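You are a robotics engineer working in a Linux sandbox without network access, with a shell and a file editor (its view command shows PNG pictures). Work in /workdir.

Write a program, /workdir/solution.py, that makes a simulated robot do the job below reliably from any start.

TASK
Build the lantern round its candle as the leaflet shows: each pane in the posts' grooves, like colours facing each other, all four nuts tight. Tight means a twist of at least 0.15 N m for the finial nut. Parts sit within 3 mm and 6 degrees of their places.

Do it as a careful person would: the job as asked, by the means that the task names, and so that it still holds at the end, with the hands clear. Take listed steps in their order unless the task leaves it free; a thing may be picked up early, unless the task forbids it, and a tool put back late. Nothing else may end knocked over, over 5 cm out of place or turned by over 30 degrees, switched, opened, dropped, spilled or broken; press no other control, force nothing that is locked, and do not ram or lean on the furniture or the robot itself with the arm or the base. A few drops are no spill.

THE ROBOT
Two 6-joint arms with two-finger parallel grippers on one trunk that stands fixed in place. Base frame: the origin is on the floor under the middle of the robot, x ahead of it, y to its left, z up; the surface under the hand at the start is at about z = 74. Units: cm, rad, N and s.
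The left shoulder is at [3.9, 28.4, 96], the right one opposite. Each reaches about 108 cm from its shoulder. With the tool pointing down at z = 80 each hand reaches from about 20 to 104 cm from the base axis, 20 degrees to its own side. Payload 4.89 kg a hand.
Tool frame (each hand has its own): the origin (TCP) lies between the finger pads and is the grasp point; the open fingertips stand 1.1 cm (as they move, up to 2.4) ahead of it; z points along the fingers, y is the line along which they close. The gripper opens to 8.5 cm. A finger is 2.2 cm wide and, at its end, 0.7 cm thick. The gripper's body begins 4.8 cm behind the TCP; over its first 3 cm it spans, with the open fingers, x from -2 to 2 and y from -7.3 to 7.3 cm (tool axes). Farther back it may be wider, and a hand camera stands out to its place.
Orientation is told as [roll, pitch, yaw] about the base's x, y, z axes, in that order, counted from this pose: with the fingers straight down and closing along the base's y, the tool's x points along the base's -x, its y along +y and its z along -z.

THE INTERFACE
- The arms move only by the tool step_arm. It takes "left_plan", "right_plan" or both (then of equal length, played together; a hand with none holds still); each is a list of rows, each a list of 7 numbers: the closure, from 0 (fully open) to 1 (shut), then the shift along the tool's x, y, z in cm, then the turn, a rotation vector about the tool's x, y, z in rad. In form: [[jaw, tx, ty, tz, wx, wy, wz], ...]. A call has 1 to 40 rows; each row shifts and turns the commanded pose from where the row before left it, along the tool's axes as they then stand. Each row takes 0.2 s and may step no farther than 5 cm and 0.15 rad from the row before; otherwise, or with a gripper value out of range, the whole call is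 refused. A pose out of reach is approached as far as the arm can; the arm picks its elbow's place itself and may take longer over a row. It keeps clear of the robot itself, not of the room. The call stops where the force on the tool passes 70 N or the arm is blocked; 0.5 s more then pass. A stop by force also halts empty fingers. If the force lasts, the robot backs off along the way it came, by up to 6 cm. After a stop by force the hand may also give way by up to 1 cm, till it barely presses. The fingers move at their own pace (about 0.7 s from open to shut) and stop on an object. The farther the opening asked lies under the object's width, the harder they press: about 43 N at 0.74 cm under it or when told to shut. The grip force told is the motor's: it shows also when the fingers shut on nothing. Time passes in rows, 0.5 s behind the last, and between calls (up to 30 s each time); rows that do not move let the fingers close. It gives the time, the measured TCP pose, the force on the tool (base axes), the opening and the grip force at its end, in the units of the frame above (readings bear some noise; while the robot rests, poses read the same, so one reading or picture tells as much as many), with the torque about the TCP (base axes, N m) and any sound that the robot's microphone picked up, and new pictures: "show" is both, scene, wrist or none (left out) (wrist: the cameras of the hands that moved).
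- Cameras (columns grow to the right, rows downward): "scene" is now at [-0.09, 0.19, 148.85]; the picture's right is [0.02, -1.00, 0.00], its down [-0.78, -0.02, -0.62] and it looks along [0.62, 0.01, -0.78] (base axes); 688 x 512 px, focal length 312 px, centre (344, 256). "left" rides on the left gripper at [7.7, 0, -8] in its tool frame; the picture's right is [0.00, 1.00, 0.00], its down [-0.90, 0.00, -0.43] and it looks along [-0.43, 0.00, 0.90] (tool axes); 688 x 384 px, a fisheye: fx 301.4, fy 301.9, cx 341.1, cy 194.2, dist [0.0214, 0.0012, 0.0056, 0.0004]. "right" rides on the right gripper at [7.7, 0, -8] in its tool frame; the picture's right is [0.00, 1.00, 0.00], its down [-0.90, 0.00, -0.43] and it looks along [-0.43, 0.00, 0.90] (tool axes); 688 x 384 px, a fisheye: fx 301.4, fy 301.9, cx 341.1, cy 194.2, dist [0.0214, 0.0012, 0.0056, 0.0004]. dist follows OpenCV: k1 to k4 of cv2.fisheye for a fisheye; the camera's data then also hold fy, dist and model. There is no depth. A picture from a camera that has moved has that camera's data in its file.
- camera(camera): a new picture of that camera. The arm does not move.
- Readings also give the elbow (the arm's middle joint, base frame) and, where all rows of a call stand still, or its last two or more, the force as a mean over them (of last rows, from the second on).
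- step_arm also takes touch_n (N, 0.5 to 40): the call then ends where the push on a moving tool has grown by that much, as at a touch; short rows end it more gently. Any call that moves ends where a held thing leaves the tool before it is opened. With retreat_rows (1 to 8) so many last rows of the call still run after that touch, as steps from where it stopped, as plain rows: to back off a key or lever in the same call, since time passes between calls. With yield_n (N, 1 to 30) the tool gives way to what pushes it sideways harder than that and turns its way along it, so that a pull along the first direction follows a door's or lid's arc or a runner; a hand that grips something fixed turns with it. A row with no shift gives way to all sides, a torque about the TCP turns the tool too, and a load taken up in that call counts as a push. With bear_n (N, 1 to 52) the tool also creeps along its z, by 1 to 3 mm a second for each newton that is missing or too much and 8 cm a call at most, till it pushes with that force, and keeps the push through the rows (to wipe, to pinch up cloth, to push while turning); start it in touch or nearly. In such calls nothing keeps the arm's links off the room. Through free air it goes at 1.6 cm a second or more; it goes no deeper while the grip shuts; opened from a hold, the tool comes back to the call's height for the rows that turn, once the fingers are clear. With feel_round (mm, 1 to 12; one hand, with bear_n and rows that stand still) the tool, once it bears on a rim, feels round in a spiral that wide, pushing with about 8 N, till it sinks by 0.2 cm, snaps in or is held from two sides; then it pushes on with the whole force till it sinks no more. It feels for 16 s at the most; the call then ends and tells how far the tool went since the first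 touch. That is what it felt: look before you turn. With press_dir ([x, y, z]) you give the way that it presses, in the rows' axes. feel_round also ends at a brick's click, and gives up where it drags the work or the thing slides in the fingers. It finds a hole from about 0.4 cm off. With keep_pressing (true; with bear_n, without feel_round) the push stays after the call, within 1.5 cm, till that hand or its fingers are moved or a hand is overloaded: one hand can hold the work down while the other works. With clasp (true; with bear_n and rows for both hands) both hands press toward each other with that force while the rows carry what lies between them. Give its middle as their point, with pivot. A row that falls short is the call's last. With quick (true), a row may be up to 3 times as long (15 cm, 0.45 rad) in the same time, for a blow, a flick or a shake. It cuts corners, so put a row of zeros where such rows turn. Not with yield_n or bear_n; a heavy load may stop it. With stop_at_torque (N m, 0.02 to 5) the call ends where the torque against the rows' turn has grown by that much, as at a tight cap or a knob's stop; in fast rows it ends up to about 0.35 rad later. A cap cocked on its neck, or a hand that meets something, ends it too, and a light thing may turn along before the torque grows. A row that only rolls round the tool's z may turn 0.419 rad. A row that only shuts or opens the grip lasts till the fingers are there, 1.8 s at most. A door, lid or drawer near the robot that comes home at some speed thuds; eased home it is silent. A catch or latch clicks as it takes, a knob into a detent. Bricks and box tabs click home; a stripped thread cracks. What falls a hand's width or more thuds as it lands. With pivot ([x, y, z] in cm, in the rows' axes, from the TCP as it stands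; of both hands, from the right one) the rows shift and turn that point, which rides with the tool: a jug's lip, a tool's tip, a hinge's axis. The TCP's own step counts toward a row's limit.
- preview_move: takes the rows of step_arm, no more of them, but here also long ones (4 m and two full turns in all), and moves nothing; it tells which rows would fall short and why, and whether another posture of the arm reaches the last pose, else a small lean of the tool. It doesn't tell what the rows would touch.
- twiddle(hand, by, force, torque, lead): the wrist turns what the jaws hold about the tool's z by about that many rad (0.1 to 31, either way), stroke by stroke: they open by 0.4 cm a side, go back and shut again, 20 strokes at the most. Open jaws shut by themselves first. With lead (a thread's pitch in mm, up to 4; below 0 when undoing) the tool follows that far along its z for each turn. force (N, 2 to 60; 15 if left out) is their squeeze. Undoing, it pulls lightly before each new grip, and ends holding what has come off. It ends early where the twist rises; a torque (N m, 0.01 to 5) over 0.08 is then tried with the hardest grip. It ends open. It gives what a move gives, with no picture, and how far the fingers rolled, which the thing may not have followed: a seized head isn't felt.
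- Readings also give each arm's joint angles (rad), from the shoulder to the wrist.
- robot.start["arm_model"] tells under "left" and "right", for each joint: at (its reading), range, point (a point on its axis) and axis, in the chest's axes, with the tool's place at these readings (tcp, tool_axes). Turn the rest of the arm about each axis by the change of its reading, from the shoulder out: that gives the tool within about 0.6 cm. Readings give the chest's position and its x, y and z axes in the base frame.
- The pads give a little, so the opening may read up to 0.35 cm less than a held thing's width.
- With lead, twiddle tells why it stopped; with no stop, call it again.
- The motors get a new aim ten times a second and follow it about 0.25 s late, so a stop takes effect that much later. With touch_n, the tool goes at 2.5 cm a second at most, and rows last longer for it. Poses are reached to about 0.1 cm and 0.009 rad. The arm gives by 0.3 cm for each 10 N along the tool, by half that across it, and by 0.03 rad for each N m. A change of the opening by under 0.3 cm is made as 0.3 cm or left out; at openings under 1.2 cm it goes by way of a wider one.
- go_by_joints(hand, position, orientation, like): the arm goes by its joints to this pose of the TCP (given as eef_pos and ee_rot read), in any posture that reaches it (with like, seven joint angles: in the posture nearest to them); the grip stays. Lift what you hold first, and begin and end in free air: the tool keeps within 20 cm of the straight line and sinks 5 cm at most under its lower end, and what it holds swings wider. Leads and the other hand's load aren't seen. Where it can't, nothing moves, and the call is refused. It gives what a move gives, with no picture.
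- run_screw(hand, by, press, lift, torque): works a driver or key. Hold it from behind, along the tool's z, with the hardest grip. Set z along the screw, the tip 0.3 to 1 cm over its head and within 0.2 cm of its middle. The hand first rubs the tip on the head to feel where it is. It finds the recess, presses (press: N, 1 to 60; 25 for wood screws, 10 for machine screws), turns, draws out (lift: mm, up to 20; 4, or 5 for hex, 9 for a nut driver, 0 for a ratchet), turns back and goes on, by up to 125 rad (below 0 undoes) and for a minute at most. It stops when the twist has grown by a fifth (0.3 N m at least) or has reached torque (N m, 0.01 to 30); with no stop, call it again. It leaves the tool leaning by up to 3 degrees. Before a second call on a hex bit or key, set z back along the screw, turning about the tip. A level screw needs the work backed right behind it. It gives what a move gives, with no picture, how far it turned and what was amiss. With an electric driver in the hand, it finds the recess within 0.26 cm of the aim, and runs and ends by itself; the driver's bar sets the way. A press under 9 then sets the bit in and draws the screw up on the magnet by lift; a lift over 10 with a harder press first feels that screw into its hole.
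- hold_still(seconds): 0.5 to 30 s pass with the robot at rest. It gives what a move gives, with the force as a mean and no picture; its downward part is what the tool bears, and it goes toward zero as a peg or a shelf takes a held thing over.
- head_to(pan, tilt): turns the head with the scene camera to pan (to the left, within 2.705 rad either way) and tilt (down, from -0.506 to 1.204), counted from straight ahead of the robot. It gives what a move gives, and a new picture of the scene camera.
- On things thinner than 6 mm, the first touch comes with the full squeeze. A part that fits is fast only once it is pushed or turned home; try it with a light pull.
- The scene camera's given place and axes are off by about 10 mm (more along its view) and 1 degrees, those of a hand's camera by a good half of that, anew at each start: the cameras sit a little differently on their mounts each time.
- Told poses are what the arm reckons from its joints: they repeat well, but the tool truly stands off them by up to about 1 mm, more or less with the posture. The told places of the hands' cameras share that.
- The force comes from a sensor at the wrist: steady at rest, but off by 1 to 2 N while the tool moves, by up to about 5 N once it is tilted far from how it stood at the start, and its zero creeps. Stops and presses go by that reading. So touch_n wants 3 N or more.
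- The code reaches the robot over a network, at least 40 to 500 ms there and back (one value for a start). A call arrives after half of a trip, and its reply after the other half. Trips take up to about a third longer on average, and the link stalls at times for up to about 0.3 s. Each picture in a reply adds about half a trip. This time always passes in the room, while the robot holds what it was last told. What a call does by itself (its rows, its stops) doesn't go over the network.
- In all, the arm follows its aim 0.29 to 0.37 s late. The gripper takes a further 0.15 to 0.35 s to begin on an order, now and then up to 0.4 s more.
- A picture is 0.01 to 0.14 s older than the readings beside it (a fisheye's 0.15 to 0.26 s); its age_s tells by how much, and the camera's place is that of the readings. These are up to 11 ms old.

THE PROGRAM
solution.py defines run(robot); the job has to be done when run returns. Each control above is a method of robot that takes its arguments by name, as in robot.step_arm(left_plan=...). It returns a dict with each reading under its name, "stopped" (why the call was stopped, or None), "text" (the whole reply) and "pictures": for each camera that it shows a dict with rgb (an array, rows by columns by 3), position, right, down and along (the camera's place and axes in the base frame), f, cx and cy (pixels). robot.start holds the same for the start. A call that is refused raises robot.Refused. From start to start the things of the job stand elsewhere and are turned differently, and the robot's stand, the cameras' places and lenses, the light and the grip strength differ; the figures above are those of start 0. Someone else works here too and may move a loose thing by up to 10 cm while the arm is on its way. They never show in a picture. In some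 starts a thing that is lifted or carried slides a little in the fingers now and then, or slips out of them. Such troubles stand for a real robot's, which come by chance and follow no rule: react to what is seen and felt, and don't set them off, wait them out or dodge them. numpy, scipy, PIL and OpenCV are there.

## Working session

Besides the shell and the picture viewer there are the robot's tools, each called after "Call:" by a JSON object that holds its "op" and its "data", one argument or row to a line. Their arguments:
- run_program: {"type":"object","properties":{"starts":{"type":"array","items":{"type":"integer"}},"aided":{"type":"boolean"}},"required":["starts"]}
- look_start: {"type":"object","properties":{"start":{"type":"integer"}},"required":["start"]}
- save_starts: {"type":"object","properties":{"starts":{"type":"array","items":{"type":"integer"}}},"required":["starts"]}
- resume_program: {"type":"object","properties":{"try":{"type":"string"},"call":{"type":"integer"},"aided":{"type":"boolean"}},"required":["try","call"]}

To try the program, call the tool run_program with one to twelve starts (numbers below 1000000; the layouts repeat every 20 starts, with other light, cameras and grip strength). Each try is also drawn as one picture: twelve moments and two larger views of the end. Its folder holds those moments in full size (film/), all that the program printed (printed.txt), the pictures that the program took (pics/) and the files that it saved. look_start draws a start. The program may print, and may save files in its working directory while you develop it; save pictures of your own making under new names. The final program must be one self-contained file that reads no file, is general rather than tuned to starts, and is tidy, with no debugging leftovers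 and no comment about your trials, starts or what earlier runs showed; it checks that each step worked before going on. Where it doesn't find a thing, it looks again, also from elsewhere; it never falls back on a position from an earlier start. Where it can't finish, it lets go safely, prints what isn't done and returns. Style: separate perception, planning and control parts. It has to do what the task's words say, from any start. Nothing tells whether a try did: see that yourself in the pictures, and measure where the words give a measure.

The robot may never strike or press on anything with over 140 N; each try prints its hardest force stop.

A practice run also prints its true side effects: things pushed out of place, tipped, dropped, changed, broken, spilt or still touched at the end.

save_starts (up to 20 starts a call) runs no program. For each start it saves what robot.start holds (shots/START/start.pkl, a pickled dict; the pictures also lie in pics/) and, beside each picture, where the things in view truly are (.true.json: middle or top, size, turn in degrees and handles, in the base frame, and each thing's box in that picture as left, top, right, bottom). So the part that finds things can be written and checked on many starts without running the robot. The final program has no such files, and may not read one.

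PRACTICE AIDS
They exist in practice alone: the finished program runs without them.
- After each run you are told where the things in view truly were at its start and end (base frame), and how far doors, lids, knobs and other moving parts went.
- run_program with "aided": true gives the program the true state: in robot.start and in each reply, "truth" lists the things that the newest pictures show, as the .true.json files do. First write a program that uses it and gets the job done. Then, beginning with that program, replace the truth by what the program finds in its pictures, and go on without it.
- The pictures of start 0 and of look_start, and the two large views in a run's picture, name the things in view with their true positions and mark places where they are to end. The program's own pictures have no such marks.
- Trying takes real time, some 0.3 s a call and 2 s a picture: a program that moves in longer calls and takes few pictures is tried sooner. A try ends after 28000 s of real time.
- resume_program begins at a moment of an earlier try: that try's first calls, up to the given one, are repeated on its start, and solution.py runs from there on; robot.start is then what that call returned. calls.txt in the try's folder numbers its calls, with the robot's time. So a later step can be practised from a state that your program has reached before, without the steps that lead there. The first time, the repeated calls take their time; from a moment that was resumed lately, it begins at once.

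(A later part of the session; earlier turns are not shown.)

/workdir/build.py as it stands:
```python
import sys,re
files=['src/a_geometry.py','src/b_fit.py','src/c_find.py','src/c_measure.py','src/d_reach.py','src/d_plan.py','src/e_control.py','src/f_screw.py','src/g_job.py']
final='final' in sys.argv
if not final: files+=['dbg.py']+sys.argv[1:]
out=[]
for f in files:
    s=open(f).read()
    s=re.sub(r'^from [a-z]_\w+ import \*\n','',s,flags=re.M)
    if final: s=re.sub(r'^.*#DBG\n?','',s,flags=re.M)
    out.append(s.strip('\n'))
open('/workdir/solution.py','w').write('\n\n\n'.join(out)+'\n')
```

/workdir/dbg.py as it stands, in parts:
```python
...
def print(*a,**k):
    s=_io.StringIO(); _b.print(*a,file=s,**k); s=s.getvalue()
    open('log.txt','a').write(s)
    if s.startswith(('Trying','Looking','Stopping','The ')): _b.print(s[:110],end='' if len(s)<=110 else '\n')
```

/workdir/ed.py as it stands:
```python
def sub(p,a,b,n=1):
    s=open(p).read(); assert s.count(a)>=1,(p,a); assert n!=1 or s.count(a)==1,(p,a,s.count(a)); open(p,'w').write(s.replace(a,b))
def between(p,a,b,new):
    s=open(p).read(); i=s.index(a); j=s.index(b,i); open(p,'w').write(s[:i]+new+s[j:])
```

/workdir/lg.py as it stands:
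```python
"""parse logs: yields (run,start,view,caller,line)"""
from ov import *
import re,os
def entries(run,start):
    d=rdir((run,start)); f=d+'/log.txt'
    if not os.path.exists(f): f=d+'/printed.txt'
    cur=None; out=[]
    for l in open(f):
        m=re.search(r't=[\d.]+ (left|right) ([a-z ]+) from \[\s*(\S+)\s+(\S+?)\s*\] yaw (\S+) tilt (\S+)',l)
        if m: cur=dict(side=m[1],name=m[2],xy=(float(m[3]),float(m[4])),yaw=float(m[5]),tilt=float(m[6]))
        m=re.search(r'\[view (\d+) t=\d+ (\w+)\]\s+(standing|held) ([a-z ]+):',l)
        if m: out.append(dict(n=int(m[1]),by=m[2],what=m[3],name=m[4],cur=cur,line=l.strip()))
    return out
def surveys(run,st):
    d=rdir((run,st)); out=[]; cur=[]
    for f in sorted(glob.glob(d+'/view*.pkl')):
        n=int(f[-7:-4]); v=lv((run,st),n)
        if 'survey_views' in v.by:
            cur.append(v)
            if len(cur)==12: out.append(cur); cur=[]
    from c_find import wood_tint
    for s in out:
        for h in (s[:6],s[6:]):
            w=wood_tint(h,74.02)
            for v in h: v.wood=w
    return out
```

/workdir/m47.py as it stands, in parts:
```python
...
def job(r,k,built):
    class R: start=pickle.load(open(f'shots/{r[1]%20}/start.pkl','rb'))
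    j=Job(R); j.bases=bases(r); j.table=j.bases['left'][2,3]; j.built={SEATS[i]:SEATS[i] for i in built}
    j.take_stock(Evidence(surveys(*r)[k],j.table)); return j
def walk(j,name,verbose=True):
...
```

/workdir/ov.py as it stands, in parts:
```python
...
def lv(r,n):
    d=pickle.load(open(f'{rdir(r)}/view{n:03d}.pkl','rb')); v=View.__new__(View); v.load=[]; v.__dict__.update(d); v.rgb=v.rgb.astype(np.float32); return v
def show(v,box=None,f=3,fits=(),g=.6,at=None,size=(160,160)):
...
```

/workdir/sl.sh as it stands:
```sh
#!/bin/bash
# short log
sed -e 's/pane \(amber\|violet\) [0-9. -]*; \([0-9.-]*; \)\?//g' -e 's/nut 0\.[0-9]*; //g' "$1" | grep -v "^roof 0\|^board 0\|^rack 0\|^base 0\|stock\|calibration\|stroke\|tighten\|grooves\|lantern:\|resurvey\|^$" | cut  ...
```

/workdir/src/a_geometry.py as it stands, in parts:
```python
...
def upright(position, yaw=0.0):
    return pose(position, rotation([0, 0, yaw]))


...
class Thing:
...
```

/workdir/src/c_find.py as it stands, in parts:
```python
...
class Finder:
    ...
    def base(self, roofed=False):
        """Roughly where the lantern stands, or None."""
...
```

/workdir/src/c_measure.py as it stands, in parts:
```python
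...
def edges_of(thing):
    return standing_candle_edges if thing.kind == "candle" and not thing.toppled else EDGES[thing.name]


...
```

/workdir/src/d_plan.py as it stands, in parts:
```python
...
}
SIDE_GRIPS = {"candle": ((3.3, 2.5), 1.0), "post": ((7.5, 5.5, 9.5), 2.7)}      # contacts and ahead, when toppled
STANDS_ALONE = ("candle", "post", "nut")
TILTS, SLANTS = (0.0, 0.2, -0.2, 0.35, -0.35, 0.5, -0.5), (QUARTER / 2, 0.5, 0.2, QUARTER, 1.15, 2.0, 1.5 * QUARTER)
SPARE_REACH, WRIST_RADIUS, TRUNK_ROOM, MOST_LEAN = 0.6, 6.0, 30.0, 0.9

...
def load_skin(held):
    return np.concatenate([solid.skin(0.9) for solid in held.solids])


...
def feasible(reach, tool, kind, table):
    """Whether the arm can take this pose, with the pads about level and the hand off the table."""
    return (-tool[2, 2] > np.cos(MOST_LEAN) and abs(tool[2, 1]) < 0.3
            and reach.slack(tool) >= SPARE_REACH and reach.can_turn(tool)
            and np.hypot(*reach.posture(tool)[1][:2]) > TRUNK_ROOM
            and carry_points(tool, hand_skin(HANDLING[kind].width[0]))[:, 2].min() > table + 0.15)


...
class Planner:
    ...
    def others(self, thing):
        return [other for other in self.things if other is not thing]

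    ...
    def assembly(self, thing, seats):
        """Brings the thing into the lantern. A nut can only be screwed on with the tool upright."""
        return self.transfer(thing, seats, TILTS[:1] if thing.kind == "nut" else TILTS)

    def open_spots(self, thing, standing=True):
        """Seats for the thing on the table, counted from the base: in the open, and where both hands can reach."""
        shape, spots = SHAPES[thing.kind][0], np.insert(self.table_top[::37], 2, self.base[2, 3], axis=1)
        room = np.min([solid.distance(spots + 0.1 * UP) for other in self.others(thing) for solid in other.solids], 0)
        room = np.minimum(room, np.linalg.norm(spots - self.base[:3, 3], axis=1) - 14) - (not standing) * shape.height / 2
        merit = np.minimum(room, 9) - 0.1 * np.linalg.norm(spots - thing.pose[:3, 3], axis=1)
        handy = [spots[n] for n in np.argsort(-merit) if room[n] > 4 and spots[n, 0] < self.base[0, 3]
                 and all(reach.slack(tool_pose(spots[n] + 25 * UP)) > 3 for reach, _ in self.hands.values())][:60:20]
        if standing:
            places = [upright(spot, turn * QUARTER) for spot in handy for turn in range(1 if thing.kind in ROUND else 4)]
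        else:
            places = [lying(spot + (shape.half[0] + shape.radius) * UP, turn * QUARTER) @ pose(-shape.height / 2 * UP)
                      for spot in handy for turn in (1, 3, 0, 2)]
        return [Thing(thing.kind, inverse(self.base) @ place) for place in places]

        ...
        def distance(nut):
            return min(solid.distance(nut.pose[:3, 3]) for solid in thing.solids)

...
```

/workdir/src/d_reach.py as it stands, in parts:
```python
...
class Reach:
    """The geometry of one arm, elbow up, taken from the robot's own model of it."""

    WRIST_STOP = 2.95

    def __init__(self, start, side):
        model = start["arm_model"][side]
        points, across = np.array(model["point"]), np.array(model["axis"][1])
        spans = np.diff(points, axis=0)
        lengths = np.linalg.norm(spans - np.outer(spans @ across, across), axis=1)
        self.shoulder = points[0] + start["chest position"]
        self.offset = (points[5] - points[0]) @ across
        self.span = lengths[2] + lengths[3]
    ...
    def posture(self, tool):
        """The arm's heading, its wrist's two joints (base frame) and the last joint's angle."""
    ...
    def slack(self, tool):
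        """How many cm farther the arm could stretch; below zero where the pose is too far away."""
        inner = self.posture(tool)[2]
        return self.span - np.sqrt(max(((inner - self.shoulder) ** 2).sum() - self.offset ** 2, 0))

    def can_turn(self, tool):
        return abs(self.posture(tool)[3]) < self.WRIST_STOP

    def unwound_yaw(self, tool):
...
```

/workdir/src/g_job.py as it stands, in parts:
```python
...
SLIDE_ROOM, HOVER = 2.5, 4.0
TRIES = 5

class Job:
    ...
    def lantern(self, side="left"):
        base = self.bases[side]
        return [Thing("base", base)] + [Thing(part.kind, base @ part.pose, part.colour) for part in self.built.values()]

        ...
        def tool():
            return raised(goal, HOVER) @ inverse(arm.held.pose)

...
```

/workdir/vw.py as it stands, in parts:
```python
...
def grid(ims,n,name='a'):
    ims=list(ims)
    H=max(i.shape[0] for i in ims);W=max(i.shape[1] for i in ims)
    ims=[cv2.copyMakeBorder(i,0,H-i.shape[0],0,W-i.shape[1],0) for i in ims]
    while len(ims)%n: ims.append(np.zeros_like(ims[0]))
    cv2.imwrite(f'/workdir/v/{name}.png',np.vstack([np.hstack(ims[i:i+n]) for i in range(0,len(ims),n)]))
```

```bash
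cd /workdir && python3 - <<'E'
from ed import *
sub('src/d_reach.py','''    WRIST_STOP = 2.95
''','''    WRIST_STOP, TIGHTEST_FOLD, TRUNK_ROOM = 2.95, 27.0, 30.0
''')
sub('src/d_reach.py','''    def can_turn(self, tool):
        return abs(self.posture(tool)[3]) < self.WRIST_STOP
''','''    def allows(self, tool):
        """Whether the wrist keeps off its stop, the shoulder and the trunk."""
        _, outer, inner, roll = self.posture(tool)
        return (abs(roll) < self.WRIST_STOP and np.linalg.norm(inner - self.shoulder) > self.TIGHTEST_FOLD
                and np.hypot(*outer[:2]) > self.TRUNK_ROOM)
''')
sub('src/d_plan.py','''            and reach.slack(tool) >= SPARE_REACH and reach.can_turn(tool)
            and np.hypot(*reach.posture(tool)[1][:2]) > TRUNK_ROOM
''','''            and reach.slack(tool) >= SPARE_REACH and reach.allows(tool)
''')
sub('src/d_plan.py','SPARE_REACH, WRIST_RADIUS, TRUNK_ROOM, MOST_LEAN = 0.6, 6.0, 30.0, 0.9','SPARE_REACH, WRIST_RADIUS, MOST_LEAN, NEAREST_SPOT = 0.6, 6.0, 0.9, 41.0')
sub('src/d_plan.py','if room[n] > 4 and spots[n, 0] < self.base[0, 3]','if room[n] > 4 and NEAREST_SPOT < spots[n, 0] < self.base[0, 3]')
sub('src/d_plan.py','"post": ((7.5, 5.5, 9.5), 2.7)}      #','"post": ((7.5, 5.5, 9.5, 3.5, 1.5), 2.7)}    #')
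sub('src/d_plan.py','''        """Brings the thing into the lantern. A nut can only be screwed on with the tool upright."""
        return''','''        """Brings the thing to a seat that nothing has fallen on. A nut can only be screwed on with the tool upright."""
        fallen = [solid for other in self.others(thing) if other.toppled for solid in other.solids]
        seats = [seat for seat in seats
                 if all(solid.distance(load_skin(Thing(seat.kind, self.base @ seat.pose))).min() > 0.3 for solid in fallen)]
        return''')
E
grep -n "can_turn\|TRUNK_ROOM" src/*.py; cat m35.py | head -30; cat > m59.py <<'E'
from m47 import *
import sys,io,contextlib
with contextlib.redirect_stdout(io.StringIO()): j=job((23,49),3,[0])
pickle.dump((j.loose,j.table_top),open('/tmp/j.pkl','wb'))
print(j.loose[-1].pose)
for _ in range(4): walk(j,'post')
E
python3 m59.py
```

```text
src/d_reach.py:10:    WRIST_STOP, TIGHTEST_FOLD, TRUNK_ROOM = 2.95, 27.0, 30.0
src/d_reach.py:42:                and np.hypot(*outer[:2]) > self.TRUNK_ROOM)
from ov import *
from d_plan import *
import re,sys,os
def bases(r):
    out={}
    for l in open(rdir(r)+'/log.txt'):
        m=re.search(r'calibration (\w+) \S+ \[(.*?)\]',l)
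        if m: a=np.array(m[2].split(),float); out[m[1]]=upright(a[:3],a[5])
    return out
if __name__=='__main__':
  for r in [(20,s) for s in (3,4,5,8,9,10,11,13)]:
    B=bases(r); L=open(rdir(r)+'/log.txt').read().split('\n'); npanes=0
    for i,l in enumerate(L):
        if re.search(r'confirm\]\s+standing \w+ pane',l): npanes+=1
        if re.search(r'standing roof',l) : break
        ns=re.findall(r'view (\d+) t=\d+ locate_lantern',l)
        m=re.search(r'located \w+: (\d+)',l)
        if not ns or int(m[1])<800: continue
        vs=[lv(r,int(n)) for n in ns]; b=B[vs[0].side]
        parts=SEATS[:5+min(npanes+('True' in l),4)]
        b=fit_lantern(vs,b,parts,[],0.4).pose
        out=[]
        for s in SEATS[1:5]:
            others=[Thing(p.kind,b@p.pose) for p in parts if p is not s]
            f=fit_edges(vs,post_edges,b@s.pose,(.06,.06,0,0,0,.15),(6,3,1.5,1.5),hidden=lambda v,p:hidden_by(others,v.eye,p))
            out.append('%5.1f (%.2f %d)'%(np.degrees(P(inverse(b@s.pose)@f.pose)[5]),f.share(),len(f.met)))
        print(r,npanes,'F' if 'True' in l else ' ',*out)
[[ 0.035  0.973  0.227 73.206]
 [ 0.067  0.225 -0.972 12.103]
 [-0.997  0.049 -0.057 76.671]
 [ 0.     0.     0.     1.   ]]
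    left post pick [72.493 21.776 83.884] z [ 0.  0. -1.] -> [65.753  7.655 75.184]  toolz [ 0.  0. -1.] SEAT 5.1
    left post pick [67.007 14.224 83.884] z [ 0.  0. -1.] -> [65.743 -2.745 75.184]  toolz [ 0.  0. -1.] SEAT 5.1
    left post pick [73.205 11.572 79.097] z [ 0.126 -0.344 -0.931] -> [ 43.25  -10.75   74.984] lying toolz [ 0.     0.416 -0.909]  4.9
    right post pick [43.25  -1.341 76.893] z [ 0.    -0.707 -0.707] -> [ 43.5   -10.25   73.984]  toolz [ 0.     0.707 -0.707]  0.2
    right post pick [ 43.5   -10.25   82.484] z [ 0.  0. -1.] -> [76.153  7.645 75.184]  toolz [ 0.  0. -1.] SEAT 0.3
    left post pick [65.974 20.743 83.884] z [ 0.  0. -1.] -> [76.143 -2.755 75.184]  toolz [ 0.  0. -1.] SEAT 0.4
```

```bash
cd /workdir && cat m49.py; time python3 m49.py 2>&1 | tail -40
```

```text
from m47 import *
import os,io,contextlib
RUNS=[(21,0),(19,1),(21,2),(20,3),(20,4),(20,5),(19,6),(19,7),(20,8),(20,9),(20,10),(20,11),(21,12),(20,13),(21,15),(21,16),(21,17),(21,18),(21,19)]
def fresh(r):
    class R: start=pickle.load(open(f'shots/{r[1]%20}/start.pkl','rb'))
    j=Job(R); j.bases=bases(r); j.table=j.bases['left'][2,3]; return j
if not os.path.exists('scenes.pkl'):
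    S={}
    for r in RUNS:
        j=fresh(r); vs=surveys(*r)[0]; M={}
        for m in re.finditer(r'calibration (\w+) \S+ \[.*?\] \[(.*?)\]',open(rdir(r)+'/log.txt').read()): M[m[1]]=nudged(NOMINAL_MOUNT,np.array(m[2].split(),float))
        for v in vs: v.camera=v.tool@M[v.side]
        with contextlib.redirect_stdout(io.StringIO()): j.take_stock(Evidence(vs,j.table))
        S[r]=([(t.kind,t.pose,t.colour) for t in j.loose],j.table_top)
    pickle.dump(S,open('scenes.pkl','wb'))
S=pickle.load(open('scenes.pkl','rb'))
def scene(r):
    j=fresh(r); j.loose=[Thing(k,p.copy(),c) for k,p,c in S[r][0]]; j.table_top=S[r][1]; return j
if __name__=='__main__':
  for r in RUNS:
    j=scene(r); rng=np.random.default_rng(r[1]); out=[]; t=time.time()
    for th in j.loose:
        if th.kind=='post': th.pose=th.pose@upright([0,0,0],QUARTER*rng.integers(4))
    for name in ['candle']+['post']*4+[x.name for x in SEATS[5:10]]:
        try:
            tr,n=walk(j,name,False); c=carry_points(tr.grip,UP*HANDLING[tr.thing.kind].ahead)[2]
            out.append('%s%s%.1f/%.1f'%('*'*n,name[0],c,lean_of(tr.grip)))
        except (Setback,IndexError) as e: out.append('FAIL '+name)
    print(r[1],*out,round(time.time()-t),flush=True)
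0 c2.7/0.0 p7.9/0.0 p7.9/0.0 p7.9/0.0 p7.9/0.0 a9.3/0.0 a9.3/0.0 v9.3/0.0 v9.3/0.0 r3.1/0.0 3
1 c2.7/0.0 p7.9/0.0 p7.9/0.0 p7.9/0.0 p8.1/0.2 a9.3/0.0 a9.3/0.0 v9.3/0.0 v9.3/0.0 r3.1/0.0 3
2 c2.7/0.0 p7.9/0.0 p7.9/0.0 p7.9/0.0 p7.9/0.0 a9.3/0.0 a9.3/0.0 v9.3/0.0 v9.5/0.2 r3.1/0.0 4
3 c2.7/0.0 p7.9/0.0 p7.9/0.0 p7.9/0.0 p8.1/0.2 a9.3/0.0 a9.3/0.0 v9.3/0.0 v9.3/0.0 r3.1/0.0 4
4 c2.7/0.0 p7.9/0.0 p7.9/0.0 p7.9/0.0 p7.9/0.0 a9.3/0.0 a9.3/0.0 v9.3/0.0 v9.3/0.0 r3.1/0.0 4
5 c2.7/0.0 p7.9/0.0 p7.9/0.0 p7.9/0.0 p8.1/0.2 a9.3/0.0 a9.3/0.0 v9.3/0.0 v9.3/0.0 r3.1/0.0 4
6 c2.7/0.0 p7.9/0.0 p7.9/0.0 p7.9/0.0 p7.9/0.0 a9.3/0.0 a9.3/0.0 v9.3/0.0 v9.3/0.0 r3.1/0.0 4
7 c2.7/0.0 p7.9/0.0 p7.9/0.0 p7.9/0.0 p7.9/0.0 a9.3/0.0 a9.3/0.0 v9.3/0.0 v9.5/0.2 r3.1/0.0 2
8 c2.7/0.0 p7.9/0.0 p7.9/0.0 p7.9/0.0 p7.9/0.0 a9.3/0.0 a9.3/0.0 v9.3/0.0 v9.3/0.0 r3.1/0.0 4
9 c2.7/0.0 p7.9/0.0 p7.9/0.0 p7.9/0.0 p7.9/0.0 a9.3/0.0 a9.3/0.0 v9.3/0.0 v9.3/0.0 r3.1/0.0 4
10 c2.7/0.0 p7.9/0.0 p7.9/0.0 p7.9/0.0 p7.9/0.0 a9.3/0.0 a9.3/0.0 v9.3/0.0 v9.3/0.0 r3.1/0.0 4
11 c2.7/0.0 p7.9/0.0 p7.9/0.0 p7.9/0.0 p7.9/0.0 a9.3/0.0 a9.3/0.0 v9.3/0.0 v9.3/0.0 r3.1/0.0 3
12 c2.7/0.0 p7.9/0.0 p7.9/0.0 p7.9/0.0 p7.9/0.0 a9.3/0.0 a9.3/0.0 v9.3/0.0 v9.3/0.0 r3.1/0.0 4
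13 c2.7/0.0 p7.9/0.0 p8.2/0.4 p8.1/0.2 *p7.9/0.0 a9.3/0.0 a9.5/0.2 v9.3/0.0 v9.3/0.0 r3.1/0.0 5
15 c2.7/0.0 p7.9/0.0 p7.9/0.0 p7.9/0.0 p7.9/0.0 a9.3/0.0 a9.3/0.0 v9.3/0.0 v9.3/0.0 r3.1/0.0 4
16 c2.7/0.0 p7.9/0.0 p7.9/0.0 p7.9/0.0 p7.9/0.0 a9.3/0.0 a9.3/0.0 v9.3/0.0 v9.3/0.0 r3.1/0.0 4
17 c2.7/0.0 p7.9/0.0 p7.9/0.0 p7.9/0.0 p7.9/0.0 a9.3/0.0 a9.3/0.0 v9.3/0.0 v9.3/0.0 r3.1/0.0 3
18 c2.7/0.0 p7.9/0.0 p7.9/0.0 p7.9/0.0 p7.9/0.0 a9.3/0.0 a9.3/0.0 v9.3/0.0 v9.5/0.2 r3.1/0.0 3
19 c2.7/0.0 p7.9/0.0 p7.9/0.0 p7.9/0.0 p7.9/0.0 a9.3/0.0 a9.3/0.0 v9.3/0.0 v9.3/0.0 r3.1/0.0 3
real	1m8.326s
user	1m8.255s
sys	0m0.098s
```

```bash
cd /workdir && sed -i 's/^TRIES = 5/TRIES = 6/' src/g_job.py && python3 build.py && python3 -c "import solution" && rm -rf old/src_d && cp -r src old/src_d && df -h . | tail -1
```

```text
/dev/vda        252G  6.8G   75G   9% /
```

Call:
{"op": "run_program", "data": {
  "starts": [14,21,22,23,25,26,27,28]
}}

```text
start 14: the program ran to its end; ended at 1299 s after 640 calls; force stops 0; side effects: none; picture: runs/025_start14/film.png
truly, at the start (base frame, cm): lantern candle middle [47.6, -39.6, 76.9], turned 84.0 degrees; grooved post middle [73.2, 20.3, 80.9], turned -118.0 degrees; grooved post middle [70.1, 14.5, 80.9], turned -118.0 degrees; grooved post middle [79.0, 17.2, 80.9], turned -118.0 degrees; grooved post middle [75.9, 11.4, 80.9], turned -118.0 degrees; amber pane middle [67.6, -24.1, 80.2], turned -15.0 degrees; violet pane middle [64.5, -35.6, 80.2], turned -15.0 degrees; amber pane middle [66.6, -27.9, 80.2], turned -15.0 degrees; violet pane middle [65.5, -31.8, 80.2], turned -15.0 degrees; lantern roof middle [53.2, 23.4, 76.1], turned -157.0 degrees; finial nut middle [52.0, -12.6, 75.1], turned -14.0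 degrees; finial nut middle [72.4, -13.7, 75.1], turned -118.0 degrees; finial nut middle [60.4, 10.8, 75.1], turned -155.0 degrees; finial nut middle [47.8, -5.3, 75.1], turned 57.0 degrees; pane rack middle [66.1, -29.8, 75.7], turned -105.0 degrees; lantern base middle [66.0, -2.5, 80.7], turned -90.0 degrees
truly, at the end (base frame, cm): grooved post middle [60.8, -7.7, 80.7], turned 0.0 degrees; grooved post middle [71.1, -7.7, 80.7], turned 90.0 degrees; grooved post middle [71.2, 2.7, 80.7], turned 179.0 degrees; grooved post middle [60.7, 2.7, 80.7], turned -90.0 degrees; amber pane middle [71.2, -2.5, 80.6], turned -90.0 degrees; violet pane middle [65.9, -7.7, 80.6], turned 0.0 degrees; amber pane middle [60.7, -2.5, 80.6], turned -90.0 degrees; lantern roof middle [66.0, -2.5, 88.3], turned 180.0 degrees; finial nut middle [60.8, 2.7, 87.6], turned 75.0 degrees; finial nut middle [60.7, -7.7, 87.6], turned 34.0 degrees; finial nut middle [71.2, 2.7, 87.6], turned -18.0 degrees; finial nut middle [71.1, -7.7, 87.6], turned 158.0 degrees; pane rack middle [66.1, -29.8, 75.7], turned -105.0 degrees
The lantern is built, and its four nuts are tight.

start 21: the program ran to its end; ended at 1327 s after 660 calls; force stops 0; side effects: none; picture: runs/025_start21/film.png
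truly, at the start (base frame, cm): lantern candle middle [56.6, -4.8, 76.9], turned 125.0 degrees; grooved post middle [83.0, 24.0, 80.9], turned -99.0 degrees; grooved post middle [82.0, 17.4, 80.9], turned -99.0 degrees; grooved post middle [89.5, 23.0, 80.9], turned -99.0 degrees; grooved post middle [88.5, 16.5, 80.9], turned -99.0 degrees; amber pane middle [74.2, -17.3, 80.2], turned 4.0 degrees; violet pane middle [75.1, -29.2, 80.2], turned 4.0 degrees; amber pane middle [74.5, -21.3, 80.2], turned 4.0 degrees; violet pane middle [74.8, -25.2, 80.2], turned 4.0 degrees; lantern roof middle [67.8, 20.9, 76.1], turned 129.0 degrees; finial nut middle [48.5, -27.4, 75.1], turned 151.0 degrees; finial nut middle [84.8, -37.8, 75.1], turned -156.0 degrees; finial nut middle [85.8, -15.9, 75.1], turned 52.0 degrees; finial nut middle [71.0, -34.9, 75.1], turned 69.0 degrees; pane rack middle [74.6, -23.2, 75.7], turned -86.0 degrees; lantern base middle [76.0, -2.5, 80.7], turned -90.0 degrees
truly, at the end (base frame, cm): grooved post middle [70.7, -7.7, 80.7], turned -1.0 degrees; grooved post middle [81.1, -7.7, 80.7], turned 91.0 degrees; grooved post middle [70.9, 2.7, 80.7], turned -90.0 degrees; amber pane middle [70.8, -2.5, 80.6], turned 90.0 degrees; violet pane middle [76.0, -7.7, 80.6], turned 0.0 degrees; lantern roof middle [75.9, -2.5, 88.3], turned 90.0 degrees; finial nut middle [81.1, -7.7, 87.6], turned -113.0 degrees; finial nut middle [70.7, -7.7, 87.6], turned -59.0 degrees; finial nut middle [81.2, 2.7, 87.6], turned -154.0 degrees; finial nut middle [70.8, 2.7, 87.6], turned 121.0 degrees
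Looking again: the amber pane doesn't go all the way down.
The lantern is built, and its four nuts are tight.

start 22: the program ran to its end; ended at 1456 s after 709 calls; force stops 0; side effects: none; picture: runs/025_start22/film.png
truly, at the start (base frame, cm): lantern candle middle [52.8, 16.5, 76.9], turned 7.0 degrees; grooved post middle [73.6, 34.0, 80.9], turned -108.0 degrees; grooved post middle [71.5, 27.7, 80.9], turned -108.0 degrees; grooved post middle [79.9, 31.9, 80.9], turned -108.0 degrees; grooved post middle [77.8, 25.6, 80.9], turned -108.0 degrees; amber pane middle [75.4, -3.3, 80.2], turned 16.0 degrees; violet pane middle [78.8, -14.8, 80.2], turned 16.0 degrees; amber pane middle [76.5, -7.2, 80.2], turned 16.0 degrees; violet pane middle [77.7, -11.0, 80.2], turned 16.0 degrees; lantern roof middle [49.4, 31.4, 76.1], turned -133.0 degrees; finial nut middle [60.6, 18.2, 75.1], turned 79.0 degrees; finial nut middle [87.3, -8.4, 75.1], turned 3.0 degrees; finial nut middle [82.8, 3.9, 75.1], turned 102.0 degrees; finial nut middle [82.4, 15.2, 75.1], turned 27.0 degrees; pane rack middle [77.1, -9.1, 75.7], turned -74.0 degrees; peg board middle [75.7, 29.8, 75.5], turned -108.0 degrees
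truly, at the end (base frame, cm): grooved post middle [65.8, 7.2, 80.7], turned 0.0 degrees; grooved post middle [76.2, 7.2, 80.7], turned 90.0 degrees; grooved post middle [76.2, 17.7, 80.7], turned -180.0 degrees; grooved post middle [65.7, 17.7, 80.7], turned -90.0 degrees; amber pane middle [65.7, 12.5, 80.6], turned 90.0 degrees; violet pane middle [71.0, 7.3, 80.6], turned 0.0 degrees; amber pane middle [76.2, 12.5, 80.6], turned 90.0 degrees; lantern roof middle [70.9, 12.6, 88.3], turned -90.0 degrees; finial nut middle [76.2, 7.3, 87.6], turned 153.0 degrees; finial nut middle [65.8, 7.3, 87.6], turned 115.0 degrees; finial nut middle [76.2, 17.7, 87.6], turned -164.0 degrees; finial nut middle [65.8, 17.7, 87.6], turned 80.0 degrees
Looking again: the amber pane left the right hand.
Looking again: the nut has slid in the fingers.
The lantern is built, and its four nuts are tight.

start 23: the program ran to its end; ended at 1709 s after 811 calls; force stops 0; side effects: none; picture: runs/025_start23/film.png
truly, at the start (base frame, cm): lantern candle middle [56.4, -2.1, 76.9], turned 109.0 degrees; grooved post middle [72.4, 22.3, 80.9], turned -61.0 degrees; grooved post middle [75.6, 16.5, 80.9], turned -61.0 degrees; grooved post middle [78.1, 25.5, 80.9], turned -61.0 degrees; grooved post middle [81.4, 19.8, 80.9], turned -61.0 degrees; amber pane middle [83.6, -14.7, 80.2], turned 4.0 degrees; violet pane middle [84.4, -26.7, 80.2], turned 4.0 degrees; amber pane middle [83.9, -18.7, 80.2], turned 4.0 degrees; violet pane middle [84.1, -22.7, 80.2], turned 4.0 degrees; lantern roof middle [54.0, 12.1, 76.1], turned 97.0 degrees; finial nut middle [63.3, -11.4, 75.1], turned 150.0 degrees; finial nut middle [71.0, -15.6, 75.1], turned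 101.0 degrees; finial nut middle [66.0, -24.1, 75.1], turned 55.0 degrees; finial nut middle [57.0, -23.5, 75.1], turned -170.0 degrees; peg board middle [76.9, 21.0, 75.5], turned -61.0 degrees; lantern base middle [76.0, -2.5, 80.7], turned -90.0 degrees
truly, at the end (base frame, cm): grooved post middle [81.1, -7.9, 80.7], turned 89.0 degrees; grooved post middle [70.7, -7.7, 80.7], turned -1.0 degrees; grooved post middle [70.8, 2.7, 80.7], turned -90.0 degrees; amber pane middle [70.8, -2.6, 80.6], turned 89.0 degrees; violet pane middle [76.0, -7.8, 80.6], turned -1.0 degrees; lantern roof middle [76.0, -2.6, 88.3], turned 89.0 degrees; finial nut middle [70.8, 2.7, 87.6], turned 125.0 degrees; finial nut middle [81.2, 2.6, 87.6], turned -165.0 degrees; finial nut middle [70.8, -7.7, 87.6], turned 157.0 degrees; finial nut middle [81.2, -7.8, 87.6], turned -85.0 degrees
Looking again: the amber pane doesn't go in.
The lantern is built, and its four nuts are tight.

start 25: the program ran to its end; ended at 1414 s after 695 calls; force stops 0; side effects: none; picture: runs/025_start25/film.png
truly, at the start (base frame, cm): lantern candle middle [60.3, -8.4, 76.9], turned 133.0 degrees; grooved post middle [81.6, 25.6, 80.9], turned -77.0 degrees; grooved post middle [83.0, 19.2, 80.9], turned -77.0 degrees; grooved post middle [88.0, 27.1, 80.9], turned -77.0 degrees; grooved post middle [89.5, 20.7, 80.9], turned -77.0 degrees; amber pane middle [77.5, -18.8, 80.2], turned 29.0 degrees; violet pane middle [83.2, -29.3, 80.2], turned 29.0 degrees; amber pane middle [79.4, -22.3, 80.2], turned 29.0 degrees; violet pane middle [81.3, -25.8, 80.2], turned 29.0 degrees; lantern roof middle [57.1, 20.1, 76.1], turned 68.0 degrees; finial nut middle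 [71.8, 14.3, 75.1], turned 36.0 degrees; finial nut middle [51.6, -5.4, 75.1], turned -148.0 degrees; finial nut middle [89.0, -4.6, 75.1], turned 45.0 degrees; finial nut middle [66.6, -34.6, 75.1], turned -114.0 degrees; pane rack middle [80.3, -24.0, 75.7], turned -61.0 degrees; lantern base middle [76.0, -2.5, 80.7], turned -90.0 degrees
truly, at the end (base frame, cm): grooved post middle [81.1, -7.7, 80.7], turned 90.0 degrees; grooved post middle [70.7, -7.7, 80.7], turned -1.0 degrees; grooved post middle [70.7, 2.7, 80.7], turned -90.0 degrees; amber pane middle [70.8, -2.5, 80.6], turned 90.0 degrees; violet pane middle [75.9, -7.7, 80.6], turned 0.0 degrees; lantern roof middle [75.9, -2.5, 88.3], turned 90.0 degrees; finial nut middle [70.7, -7.7, 87.6], turned 125.0 degrees; finial nut middle [81.1, -7.7, 87.6], turned -53.0 degrees; finial nut middle [81.1, 2.7, 87.6], turned 2.0 degrees; finial nut middle [70.7, 2.7, 87.6], turned 21.0 degrees
Looking again: the candle isn't where it was seen.
The lantern is built, and its four nuts are tight.

start 26: the program ran to its end; ended at 1914 s after 879 calls; force stops 0; side effects: none; picture: runs/025_start26/film.png
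truly, at the start (base frame, cm): lantern candle middle [58.6, -24.5, 76.9], turned 6.0 degrees; grooved post middle [63.1, 26.4, 80.9], turned -86.0 degrees; grooved post middle [63.5, 19.8, 80.9], turned -86.0 degrees; grooved post middle [69.7, 26.9, 80.9], turned -86.0 degrees; grooved post middle [70.1, 20.3, 80.9], turned -86.0 degrees; amber pane middle [71.7, -15.5, 80.2], turned 26.0 degrees; violet pane middle [76.9, -26.3, 80.2], turned 26.0 degrees; amber pane middle [73.4, -19.1, 80.2], turned 26.0 degrees; violet pane middle [75.1, -22.7, 80.2], turned 26.0 degrees; lantern roof middle [45.2, 5.6, 76.1], turned -57.0 degrees; finial nut middle [57.8, -12.6, 75.1], turned -169.0 degrees; finial nut middle [77.9, -2.5, 75.1], turned -19.0 degrees; finial nut middle [61.3, -30.0, 75.1], turned -8.0 degrees; finial nut middle [42.4, -24.0, 75.1], turned 103.0 degrees; peg board middle [66.6, 23.3, 75.5], turned -86.0 degrees; lantern base middle [66.0, 2.5, 80.7], turned -90.0 degrees
truly, at the end (base frame, cm): grooved post middle [71.2, -2.6, 80.7], turned 90.0 degrees; grooved post middle [60.8, -2.8, 80.7], turned 0.0 degrees; grooved post middle [60.8, 7.7, 80.7], turned -90.0 degrees; amber pane middle [60.8, 2.5, 80.6], turned 90.0 degrees; violet pane middle [66.0, -2.7, 80.6], turned 0.0 degrees; lantern roof middle [66.0, 2.4, 88.3], turned -90.0 degrees; finial nut middle [60.8, -2.7, 87.6], turned -24.0 degrees; finial nut middle [60.8, 7.7, 87.6], turned -27.0 degrees; finial nut middle [71.2, 7.7, 87.6], turned 127.0 degrees; finial nut middle [56.4, -11.1, 75.0], turned 28.0 degrees
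Looking again: the candle isn't where it was seen.
Looking again: the nut left the right hand.
Looking again: the nut left the right hand.
Looking again: the nut left the right hand.
Looking again: the nut isn't where it was seen.
Looking again: the nut isn't where it was seen.
Looking again: the nut isn't where it was seen.
Looking again: the nut isn't where it was seen.
Stopping: the nut isn't where it was seen. Not done: nut.

start 27: the program ran to its end; ended at 1029 s after 518 calls; force stops 0; side effects: none; picture: runs/025_start27/film.png
truly, at the start (base frame, cm): lantern candle middle [83.1, -27.1, 76.9], turned -35.0 degrees; grooved post middle [82.1, 40.6, 80.9], turned -96.0 degrees; grooved post middle [81.4, 34.0, 80.9], turned -96.0 degrees; grooved post middle [88.6, 40.0, 80.9], turned -96.0 degrees; grooved post middle [88.0, 33.4, 80.9], turned -96.0 degrees; amber pane middle [81.1, -0.5, 80.2], turned -5.0 degrees; violet pane middle [80.0, -12.4, 80.2], turned -5.0 degrees; amber pane middle [80.7, -4.5, 80.2], turned -5.0 degrees; violet pane middle [80.3, -8.5, 80.2], turned -5.0 degrees; lantern roof middle [60.2, 35.1, 76.1], turned -37.0 degrees; finial nut middle [71.4, -14.2, 75.1], turned 128.0 degrees; finial nut middle [59.6, -23.5, 75.1], turned -97.0 degrees; finial nut middle [65.9, -0.8, 75.1], turned -48.0 degrees; finial nut middle [61.8, -14.9, 75.1], turned -92.0 degrees; peg board middle [85.0, 37.0, 75.5], turned -96.0 degrees; lantern base middle [76.0, 12.5, 80.7], turned -90.0 degrees
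truly, at the end (base frame, cm): grooved post middle [70.7, 7.3, 80.7], turned 0.0 degrees; grooved post middle [81.2, 7.2, 80.7], turned 89.0 degrees; grooved post middle [81.2, 17.7, 80.7], turned 179.0 degrees; grooved post middle [70.8, 17.7, 80.7], turned -90.0 degrees; amber pane middle [81.2, 12.5, 80.6], turned -90.0 degrees; violet pane middle [76.0, 7.2, 80.6], turned 0.0 degrees; amber pane middle [70.8, 12.4, 80.6], turned -90.0 degrees; violet pane middle [79.1, -8.2, 80.2], turned -5.0 degrees; lantern roof middle [60.2, 35.1, 76.1], turned -37.0 degrees; finial nut middle [71.4, -14.2, 75.1], turned 128.0 degrees; finial nut middle [59.6, -23.5, 75.1], turned -97.0 degrees; finial nut middle [65.9, -0.8, 75.1], turned -48.0 degrees; finial nut middle [61.8, -14.9, 75.1], turned -92.0 degrees
Looking again: the violet pane has slid in the fingers.
Looking again: the violet pane isn't where it was seen.
Looking again: the violet pane isn't where it was seen.
Looking again: the violet pane isn't where it was seen.
Looking again: the violet pane isn't where it was seen.
Looking again: the violet pane isn't where it was seen.
Stopping: the violet pane isn't where it was seen. Not done: violet pane, roof, nut, nut, nut, nut.

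start 28: the program ran to its end; ended at 1418 s after 587 calls; force stops 0; side effects: none; picture: runs/025_start28/film.png
truly, at the start (base frame, cm): lantern candle middle [52.4, 20.4, 76.9], turned 44.0 degrees; grooved post middle [68.7, 35.7, 80.9], turned -81.0 degrees; grooved post middle [69.8, 29.2, 80.9], turned -81.0 degrees; grooved post middle [75.2, 36.8, 80.9], turned -81.0 degrees; grooved post middle [76.3, 30.3, 80.9], turned -81.0 degrees; amber pane middle [77.8, -7.0, 80.2], turned -35.0 degrees; violet pane middle [71.0, -16.9, 80.2], turned -35.0 degrees; amber pane middle [75.5, -10.3, 80.2], turned -35.0 degrees; violet pane middle [73.3, -13.6, 80.2], turned -35.0 degrees; lantern roof middle [44.8, 33.1, 76.1], turned -167.0 degrees; finial nut middle [44.7, 10.2, 75.1], turned 26.0 degrees; finial nut middle [57.1, -8.7, 75.1], turned -92.0 degrees; finial nut middle [48.3, -3.2, 75.1], turned -85.0 degrees; finial nut middle [47.5, -17.8, 75.1], turned 165.0 degrees; peg board middle [72.5, 33.0, 75.5], turned -81.0 degrees; pane rack middle [74.4, -12.0, 75.7], turned -125.0 degrees
truly, at the end (base frame, cm): grooved post middle [71.3, 2.3, 80.7], turned 90.0 degrees; grooved post middle [60.8, 2.3, 80.7], turned 0.0 degrees; grooved post middle [60.7, 12.7, 80.7], turned -90.0 degrees; grooved post middle [71.1, 12.7, 80.7], turned -179.0 degrees; amber pane middle [71.2, 7.6, 80.6], turned -90.0 degrees; violet pane middle [66.0, 2.3, 80.6], turned 0.0 degrees; amber pane middle [60.8, 7.5, 80.6], turned -90.0 degrees; lantern roof middle [66.0, 7.6, 88.3], turned -180.0 degrees; finial nut middle [71.2, 2.3, 87.6], turned 115.0 degrees; finial nut middle [71.2, 12.7, 87.6], turned 34.0 degrees; finial nut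 middle [60.8, 2.3, 87.6], turned -45.0 degrees; finial nut middle [60.8, 12.7, 87.6], turned -58.0 degrees; peg board middle [72.5, 33.0, 75.5], turned -81.0 degrees
Looking again: the nut isn't where it was seen.
The lantern is built, and its four nuts are tight.
```

```bash
cd /workdir; ./sl.sh runs/025_start27/log.txt 170 | sed -n '/amber pane from/,$p' | head -90
```

```text
   t=361.7 left amber pane from [81.08  -0.503] yaw -0.09 tilt 0.0 to [ 5.2 -0.   1.2]
   [view 46 t=364 pick_up]      standing amber pane: 0.96 [ 0.034 -0.009 -0.001]
   [view 47 t=378 hover]      held amber pane: 1.00 [ 0.008 -0.023  0.013 -0.001 -0.     0.001]
      lowered 6 -0.01 [-1.   0.1  1.6]
   [view 48 t=404 confirm]      standing amber pane: 1.00 [ 0.    -0.001  0.002]
      seated [ 0.    -0.001  0.002]
   [view 49 t=416 views_of]      standing amber pane: 0.96 [-0.002  0.01   0.01 ]
   t=415.8 right amber pane from [80.67 -4.37] yaw -0.09 tilt 0.0 to [-5.2  0.   1.2]
   [view 50 t=419 pick_up]      standing amber pane: 0.77 [ 0.05  -0.029  0.   ]
   [view 51 t=432 hover]      held amber pane: 0.90 [-0.017  0.08   0.002 -0.    -0.001 -0.001]
      lowered 6 0.04 [0.7 0.  0.4]
   [view 52 t=455 confirm]      standing amber pane: 1.00 [ 0.     0.122 -0.002]
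      seated [ 0.     0.122 -0.002]
   [view 53 t=461 views_of]      standing violet pane: 0.95 [-0.016  0.075  0.011]
   t=460.6 right violet pane from [80.334 -8.392] yaw -0.09 tilt 0.0 to [-0.  -5.2  1.2]
   [view 54 t=463 pick_up]      standing violet pane: 0.92 [ 0.019  0.001 -0.002]
   [view 55 t=476 hover]      held violet pane: 0.73 [-0.009  0.082  0.005 -0.001 -0.002  0.   ]
      SLID violet pane: 0.81 [ 0.093 -0.058  2.927 -0.004 -0.059  0.003]
   [view 56 t=478 hover]      held violet pane: 0.61 [-0.046 -0.053 -0.012  0.     0.     0.004]
      SLID violet pane: 0.61 [-0.207 -0.108  1.575 -0.002 -0.005 -0.   ]
      putting back
   [view 57 t=484 hover]      held violet pane: 0.34 [-0.006  0.052 -0.001  0.008  0.002  0.003]
      SLID violet pane: 0.79 [ 0.298 -0.052 -0.093 -0.001 -0.021  0.002]
   [view 58 t=488 hover]      held violet pane: 0.55 [ 0.004  0.036  0.002  0.004 -0.001  0.003]
      SLID violet pane: 0.77 [-0.011 -0.054  0.027 -0.001 -0.001  0.002]
Looking again: the violet pane has slid in the fingers.
posts [0.0, 0.0, 0.0, 0.0]
   [view 71 t=567 views_of]      standing violet pane: 0.95 [0.059 0.029 0.009]
   t=567.2 right violet pane from [ 79.964 -12.373] yaw -0.1 tilt 0.0 to [-0.  -5.2  1.2]
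   [view 72 t=570 pick_up]      standing violet pane: 0.92 [-0.007  0.028  0.001]
   [view 73 t=582 hover]      held violet pane: 0.74 [-0.023  0.081  0.003  0.    -0.003  0.001]
      SLID violet pane: 0.81 [ 0.061  0.046  0.454 -0.004 -0.021  0.002]
   [view 74 t=585 hover]      held violet pane: 0.81 [-0.007  0.046 -0.009 -0.005  0.003  0.002]
      caught at 0.0 0.0 10.294046443597551 [0.6 0.  1.4]
      lowered 6 -0.38 [ 1.47 -0.38 -0.32]
   [view 75 t=623 locate_lantern]   [view 76 t=628 locate_lantern]   [view 77 t=633 locate_lantern]      located right: 1110 0.78 [ 0.001  0.012 -0.006] True
   [view 78 t=635 confirm]      standing violet pane: 1.00 [ 0.    -0.105  0.002]
      seated [ 0.    -0.105  0.002]
   [view 79 t=649 views_of]      standing violet pane: 0.82 [ 0.089 -0.242  0.01 ]
   t=648.6 left violet pane from [79.154 -7.934] yaw -0.09 tilt 0.2 to [0.  5.2 1.2]
   [view 80 t=653 pick_up]      standing violet pane: 0.62 [-0.044  0.018  0.006]
Looking again: the violet pane isn't where it was seen.
posts [0.0, 0.0, 0.0, 0.0]
   [view 93 t=732 views_of]      standing violet pane: 0.72 [0.08  0.012 0.013]
   t=732.4 left violet pane from [79.12  -7.952] yaw -0.09 tilt 0.2 to [0.  5.2 1.2]
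   [view 94 t=737 pick_up]      standing violet pane: 0.58 [0.007 0.009 0.003]
Looking again: the violet pane isn't where it was seen.
posts [0.0, 0.0, 0.0, 0.0]
   [view 107 t=806 views_of]      standing violet pane: 0.60 [ 0.049 -0.002  0.014]
Looking again: the violet pane isn't where it was seen.
posts [0.0, 0.0, 0.0, 0.0]
   [view 120 t=869 views_of]      standing violet pane: 0.77 [ 0.051 -0.146  0.012]
   t=868.8 left violet pane from [79.116 -7.935] yaw -0.09 tilt 0.2 to [0.  5.2 1.2]
   [view 121 t=872 pick_up]      standing violet pane: 0.60 [-0.032  0.015  0.002]
Looking again: the violet pane isn't where it was seen.
posts [0.0, 0.0, 0.0, 0.0]
   [view 134 t=945 views_of]      standing violet pane: 0.65 [-0.04   0.007  0.015]
Looking again: the violet pane isn't where it was seen.
posts [0.0, 0.0, 0.0, 0.0]
   [view 147 t=1016 views_of]      standing violet pane: 0.80 [0.078 0.028 0.015]
   t=1016.2 left violet pane from [79.121 -7.936] yaw -0.09 tilt 0.2 to [0.  5.2 1.2]
   [view 148 t=1019 pick_up]      standing violet pane: 0.60 [0.    0.019 0.001]
Stopping: the violet pane isn't where it was seen. Not done: violet pane, roof, nut, nut, nut, nut.
```

```bash
cd /workdir && ./sl.sh runs/025_start26/log.txt 170 | sed -n '/roof from/,$p' | head -120
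```

```text
   t=774.8 left roof from [45.241  5.641] yaw -0.2 tilt 0.0 to [ 0.   0.  12.2]
   [view 89 t=779 pick_up]      standing roof: 0.99 [-0.019 -0.01   0.001]
   [view 90 t=793 hover]      held roof: 0.54 [-0.052  0.007  0.007 -0.001 -0.003 -0.004]
      SLID roof: 0.91 [-0.003  0.01   0.291 -0.001 -0.004 -0.004]
   [view 91 t=795 hover]      held roof: 0.89 [ 0.     0.009 -0.001 -0.001  0.    -0.   ]
   [view 92 t=815 confirm]      standing roof: 0.96 [ 0.061 -0.045  0.001]
      seated [ 0.061 -0.045  0.001]
   [view 93 t=827 views_of]      standing nut: 1.00 [ 0.015 -0.021  0.   ]
   t=827.4 right nut from [ 61.265 -30.021] yaw -0.0 tilt 0.0 to [ 5.2  5.2 12.5]
   [view 94 t=833 pick_up]      standing nut: 1.00 [-0.011  0.036  0.   ]
   [view 95 t=850 hover]      held nut: 0.80 [-0.008  0.074]
      nut touch [71.205  7.666 87.202]
      pull True [71.18  7.67 89.73] [ 1.   0.1 -0.2]
      seated [0. 0. 0.]
      turned 38.175000000000004
   [view 96 t=975 views_of]      standing nut: 1.00 [ 0.071 -0.117  0.   ]
   t=975.4 right nut from [ 57.821 -12.617] yaw 1.83 tilt 0.0 to [-5.2 -5.2 12.5]
   [view 97 t=982 pick_up]      standing nut: 1.00 [-0.06  -0.052  0.   ]
Looking again: the nut left the right hand.
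posts [0.0, 0.0, 0.0, 0.0]
   [view 110 t=1073 views_of]      standing nut: 1.00 [0.029 0.004 0.   ]
   t=1073.2 right nut from [ 57.779 -12.496] yaw -1.05 tilt 0.0 to [-5.2 -5.2 12.5]
   [view 111 t=1080 pick_up]      standing nut: 1.00 [0.063 0.064 0.   ]
Looking again: the nut left the right hand.
posts [0.0, 0.0, 0.0, 0.0]
   [view 124 t=1165 views_of]      standing nut: 1.00 [0.097 0.044 0.   ]
   t=1165.1 right nut from [ 57.847 -12.456] yaw -1.05 tilt 0.0 to [-5.2 -5.2 12.5]
   [view 125 t=1171 pick_up]      standing nut: 1.00 [ 0.051 -0.004  0.   ]
   [view 126 t=1190 hover]      held nut: 0.94 [-0.005  0.072]
      nut touch [60.778 -2.692 87.202]
      pull True [60.82 -2.68 89.76] [-0.1 -0.4 -0.7]
      seated [0. 0. 0.]
      turned 38.546
   [view 127 t=1320 views_of]      standing nut: 1.00 [ 0.174 -0.01   0.   ]
   t=1320.5 right nut from [ 52.674 -22.01 ] yaw 1.57 tilt 0.0 to [-5.2  5.2 12.5]
   [view 128 t=1327 pick_up]      standing nut: 1.00 [-0.063 -0.042  0.   ]
   [view 129 t=1342 hover]      held nut: 0.90 [-0.074  0.07 ]
      nut touch [60.809  7.678 87.222]
      pull True [60.75  7.62 89.8 ] [ 1.5 -1.  -0.2]
      seated [0. 0. 0.]
      turned 38.291
   [view 130 t=1477 views_of]      standing nut: 1.00 [-0.08  -0.218  0.   ]
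   t=1476.8 right nut from [ 42.42  -23.968] yaw 1.31 tilt 0.0 to [ 5.2 -5.2 12.5]
   [view 131 t=1482 pick_up]      standing nut: 1.00 [-0.054  0.     0.   ]
Looking again: the nut left the right hand.
posts [0.0, 0.0, 0.0, 0.0]
   [view 144 t=1567 views_of]      standing nut: 0.75 [ 0.298 -0.05   0.   ]
   t=1567.4 right nut from [ 56.798 -11.05 ] yaw 0.26 tilt 0.0 to [ 5.2 -5.2 12.5]
   [view 145 t=1574 pick_up]      standing nut: 0.52 [0.196 0.066 0.   ]
Looking again: the nut isn't where it was seen.
posts [0.0, 0.0, 0.0, 0.0]
   [view 158 t=1646 views_of]      standing nut: 0.73 [ 0.324 -0.038  0.   ]
   t=1645.9 right nut from [ 56.824 -11.038] yaw 0.26 tilt 0.0 to [ 5.2 -5.2 12.5]
   [view 159 t=1652 pick_up]      standing nut: 0.52 [0.192 0.058 0.   ]
Looking again: the nut isn't where it was seen.
posts [0.0, 0.0, 0.0, 0.0]
   [view 172 t=1725 views_of]      standing nut: 0.75 [ 0.311 -0.072  0.   ]
   t=1725.0 right nut from [ 56.811 -11.072] yaw 0.26 tilt 0.0 to [ 5.2 -5.2 12.5]
   [view 173 t=1733 pick_up]      standing nut: 0.48 [0.192 0.095 0.   ]
Looking again: the nut isn't where it was seen.
posts [0.0, 0.0, 0.0, 0.0]
   [view 186 t=1812 views_of]      standing nut: 0.77 [ 0.069 -0.065  0.   ]
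   t=1812.0 right nut from [ 56.819 -11.065] yaw 0.26 tilt 0.0 to [ 5.2 -5.2 12.5]
   [view 187 t=1818 pick_up]      standing nut: 0.47 [0.176 0.107 0.   ]
Looking again: the nut isn't where it was seen.
posts [0.0, 0.0, 0.0, 0.0]
   [view 200 t=1895 views_of]      standing nut: 0.75 [ 0.351 -0.055  0.   ]
   t=1894.8 right nut from [ 56.851 -11.055] yaw 0.26 tilt 0.0 to [ 5.2 -5.2 12.5]
   [view 201 t=1903 pick_up]      standing nut: 0.43 [0.122 0.085 0.   ]
Stopping: the nut isn't where it was seen. Not done: nut.
```

```bash
cd /workdir && cat > m60.py <<'E'
from lg import *
from c_measure import *
ims=[]
for n in (131,144,145,158,159,201):
    v=lv((25,26),n)
    ims.append(show(v,at=[42.4,-24,75] if n==131 else [56.5,-11.1,75],size=(100,100),f=4))
grid(ims,3)
E
python3 m60.py
```

```text
(no output)
```

View /workdir/v/a.png

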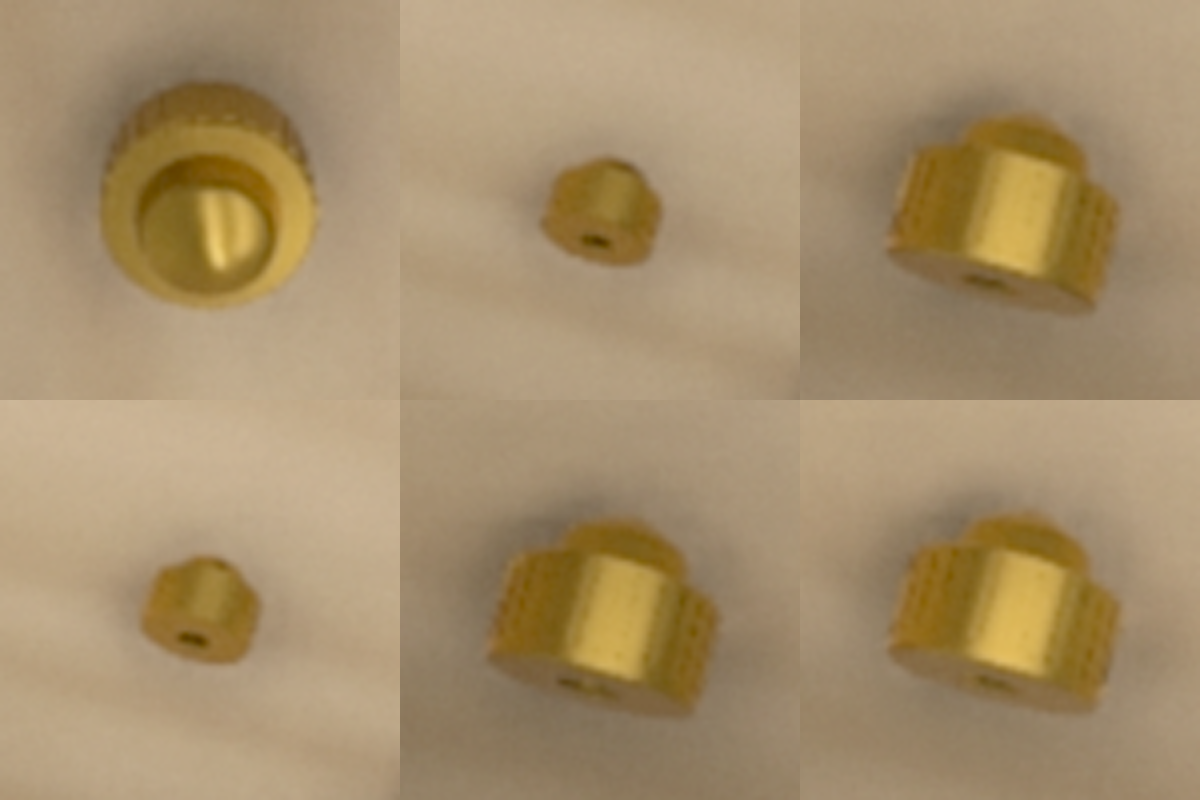

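```bash
cd /workdir && cat > m61.py <<'E'
from lg import *
from c_measure import *
ims=[]
for n in (51,55,56,57,73,74):
    v=lv((25,27),n); h=Thing(*v.held); T=v.tool@h.pose
    ims.append(show(v,box=(194,0,300,384),f=2,fits=[(edges_of(h),T)] if n in(51,55,73) else []))
grid(ims,3)
E
python3 m61.py
```

```text
(no output)
```

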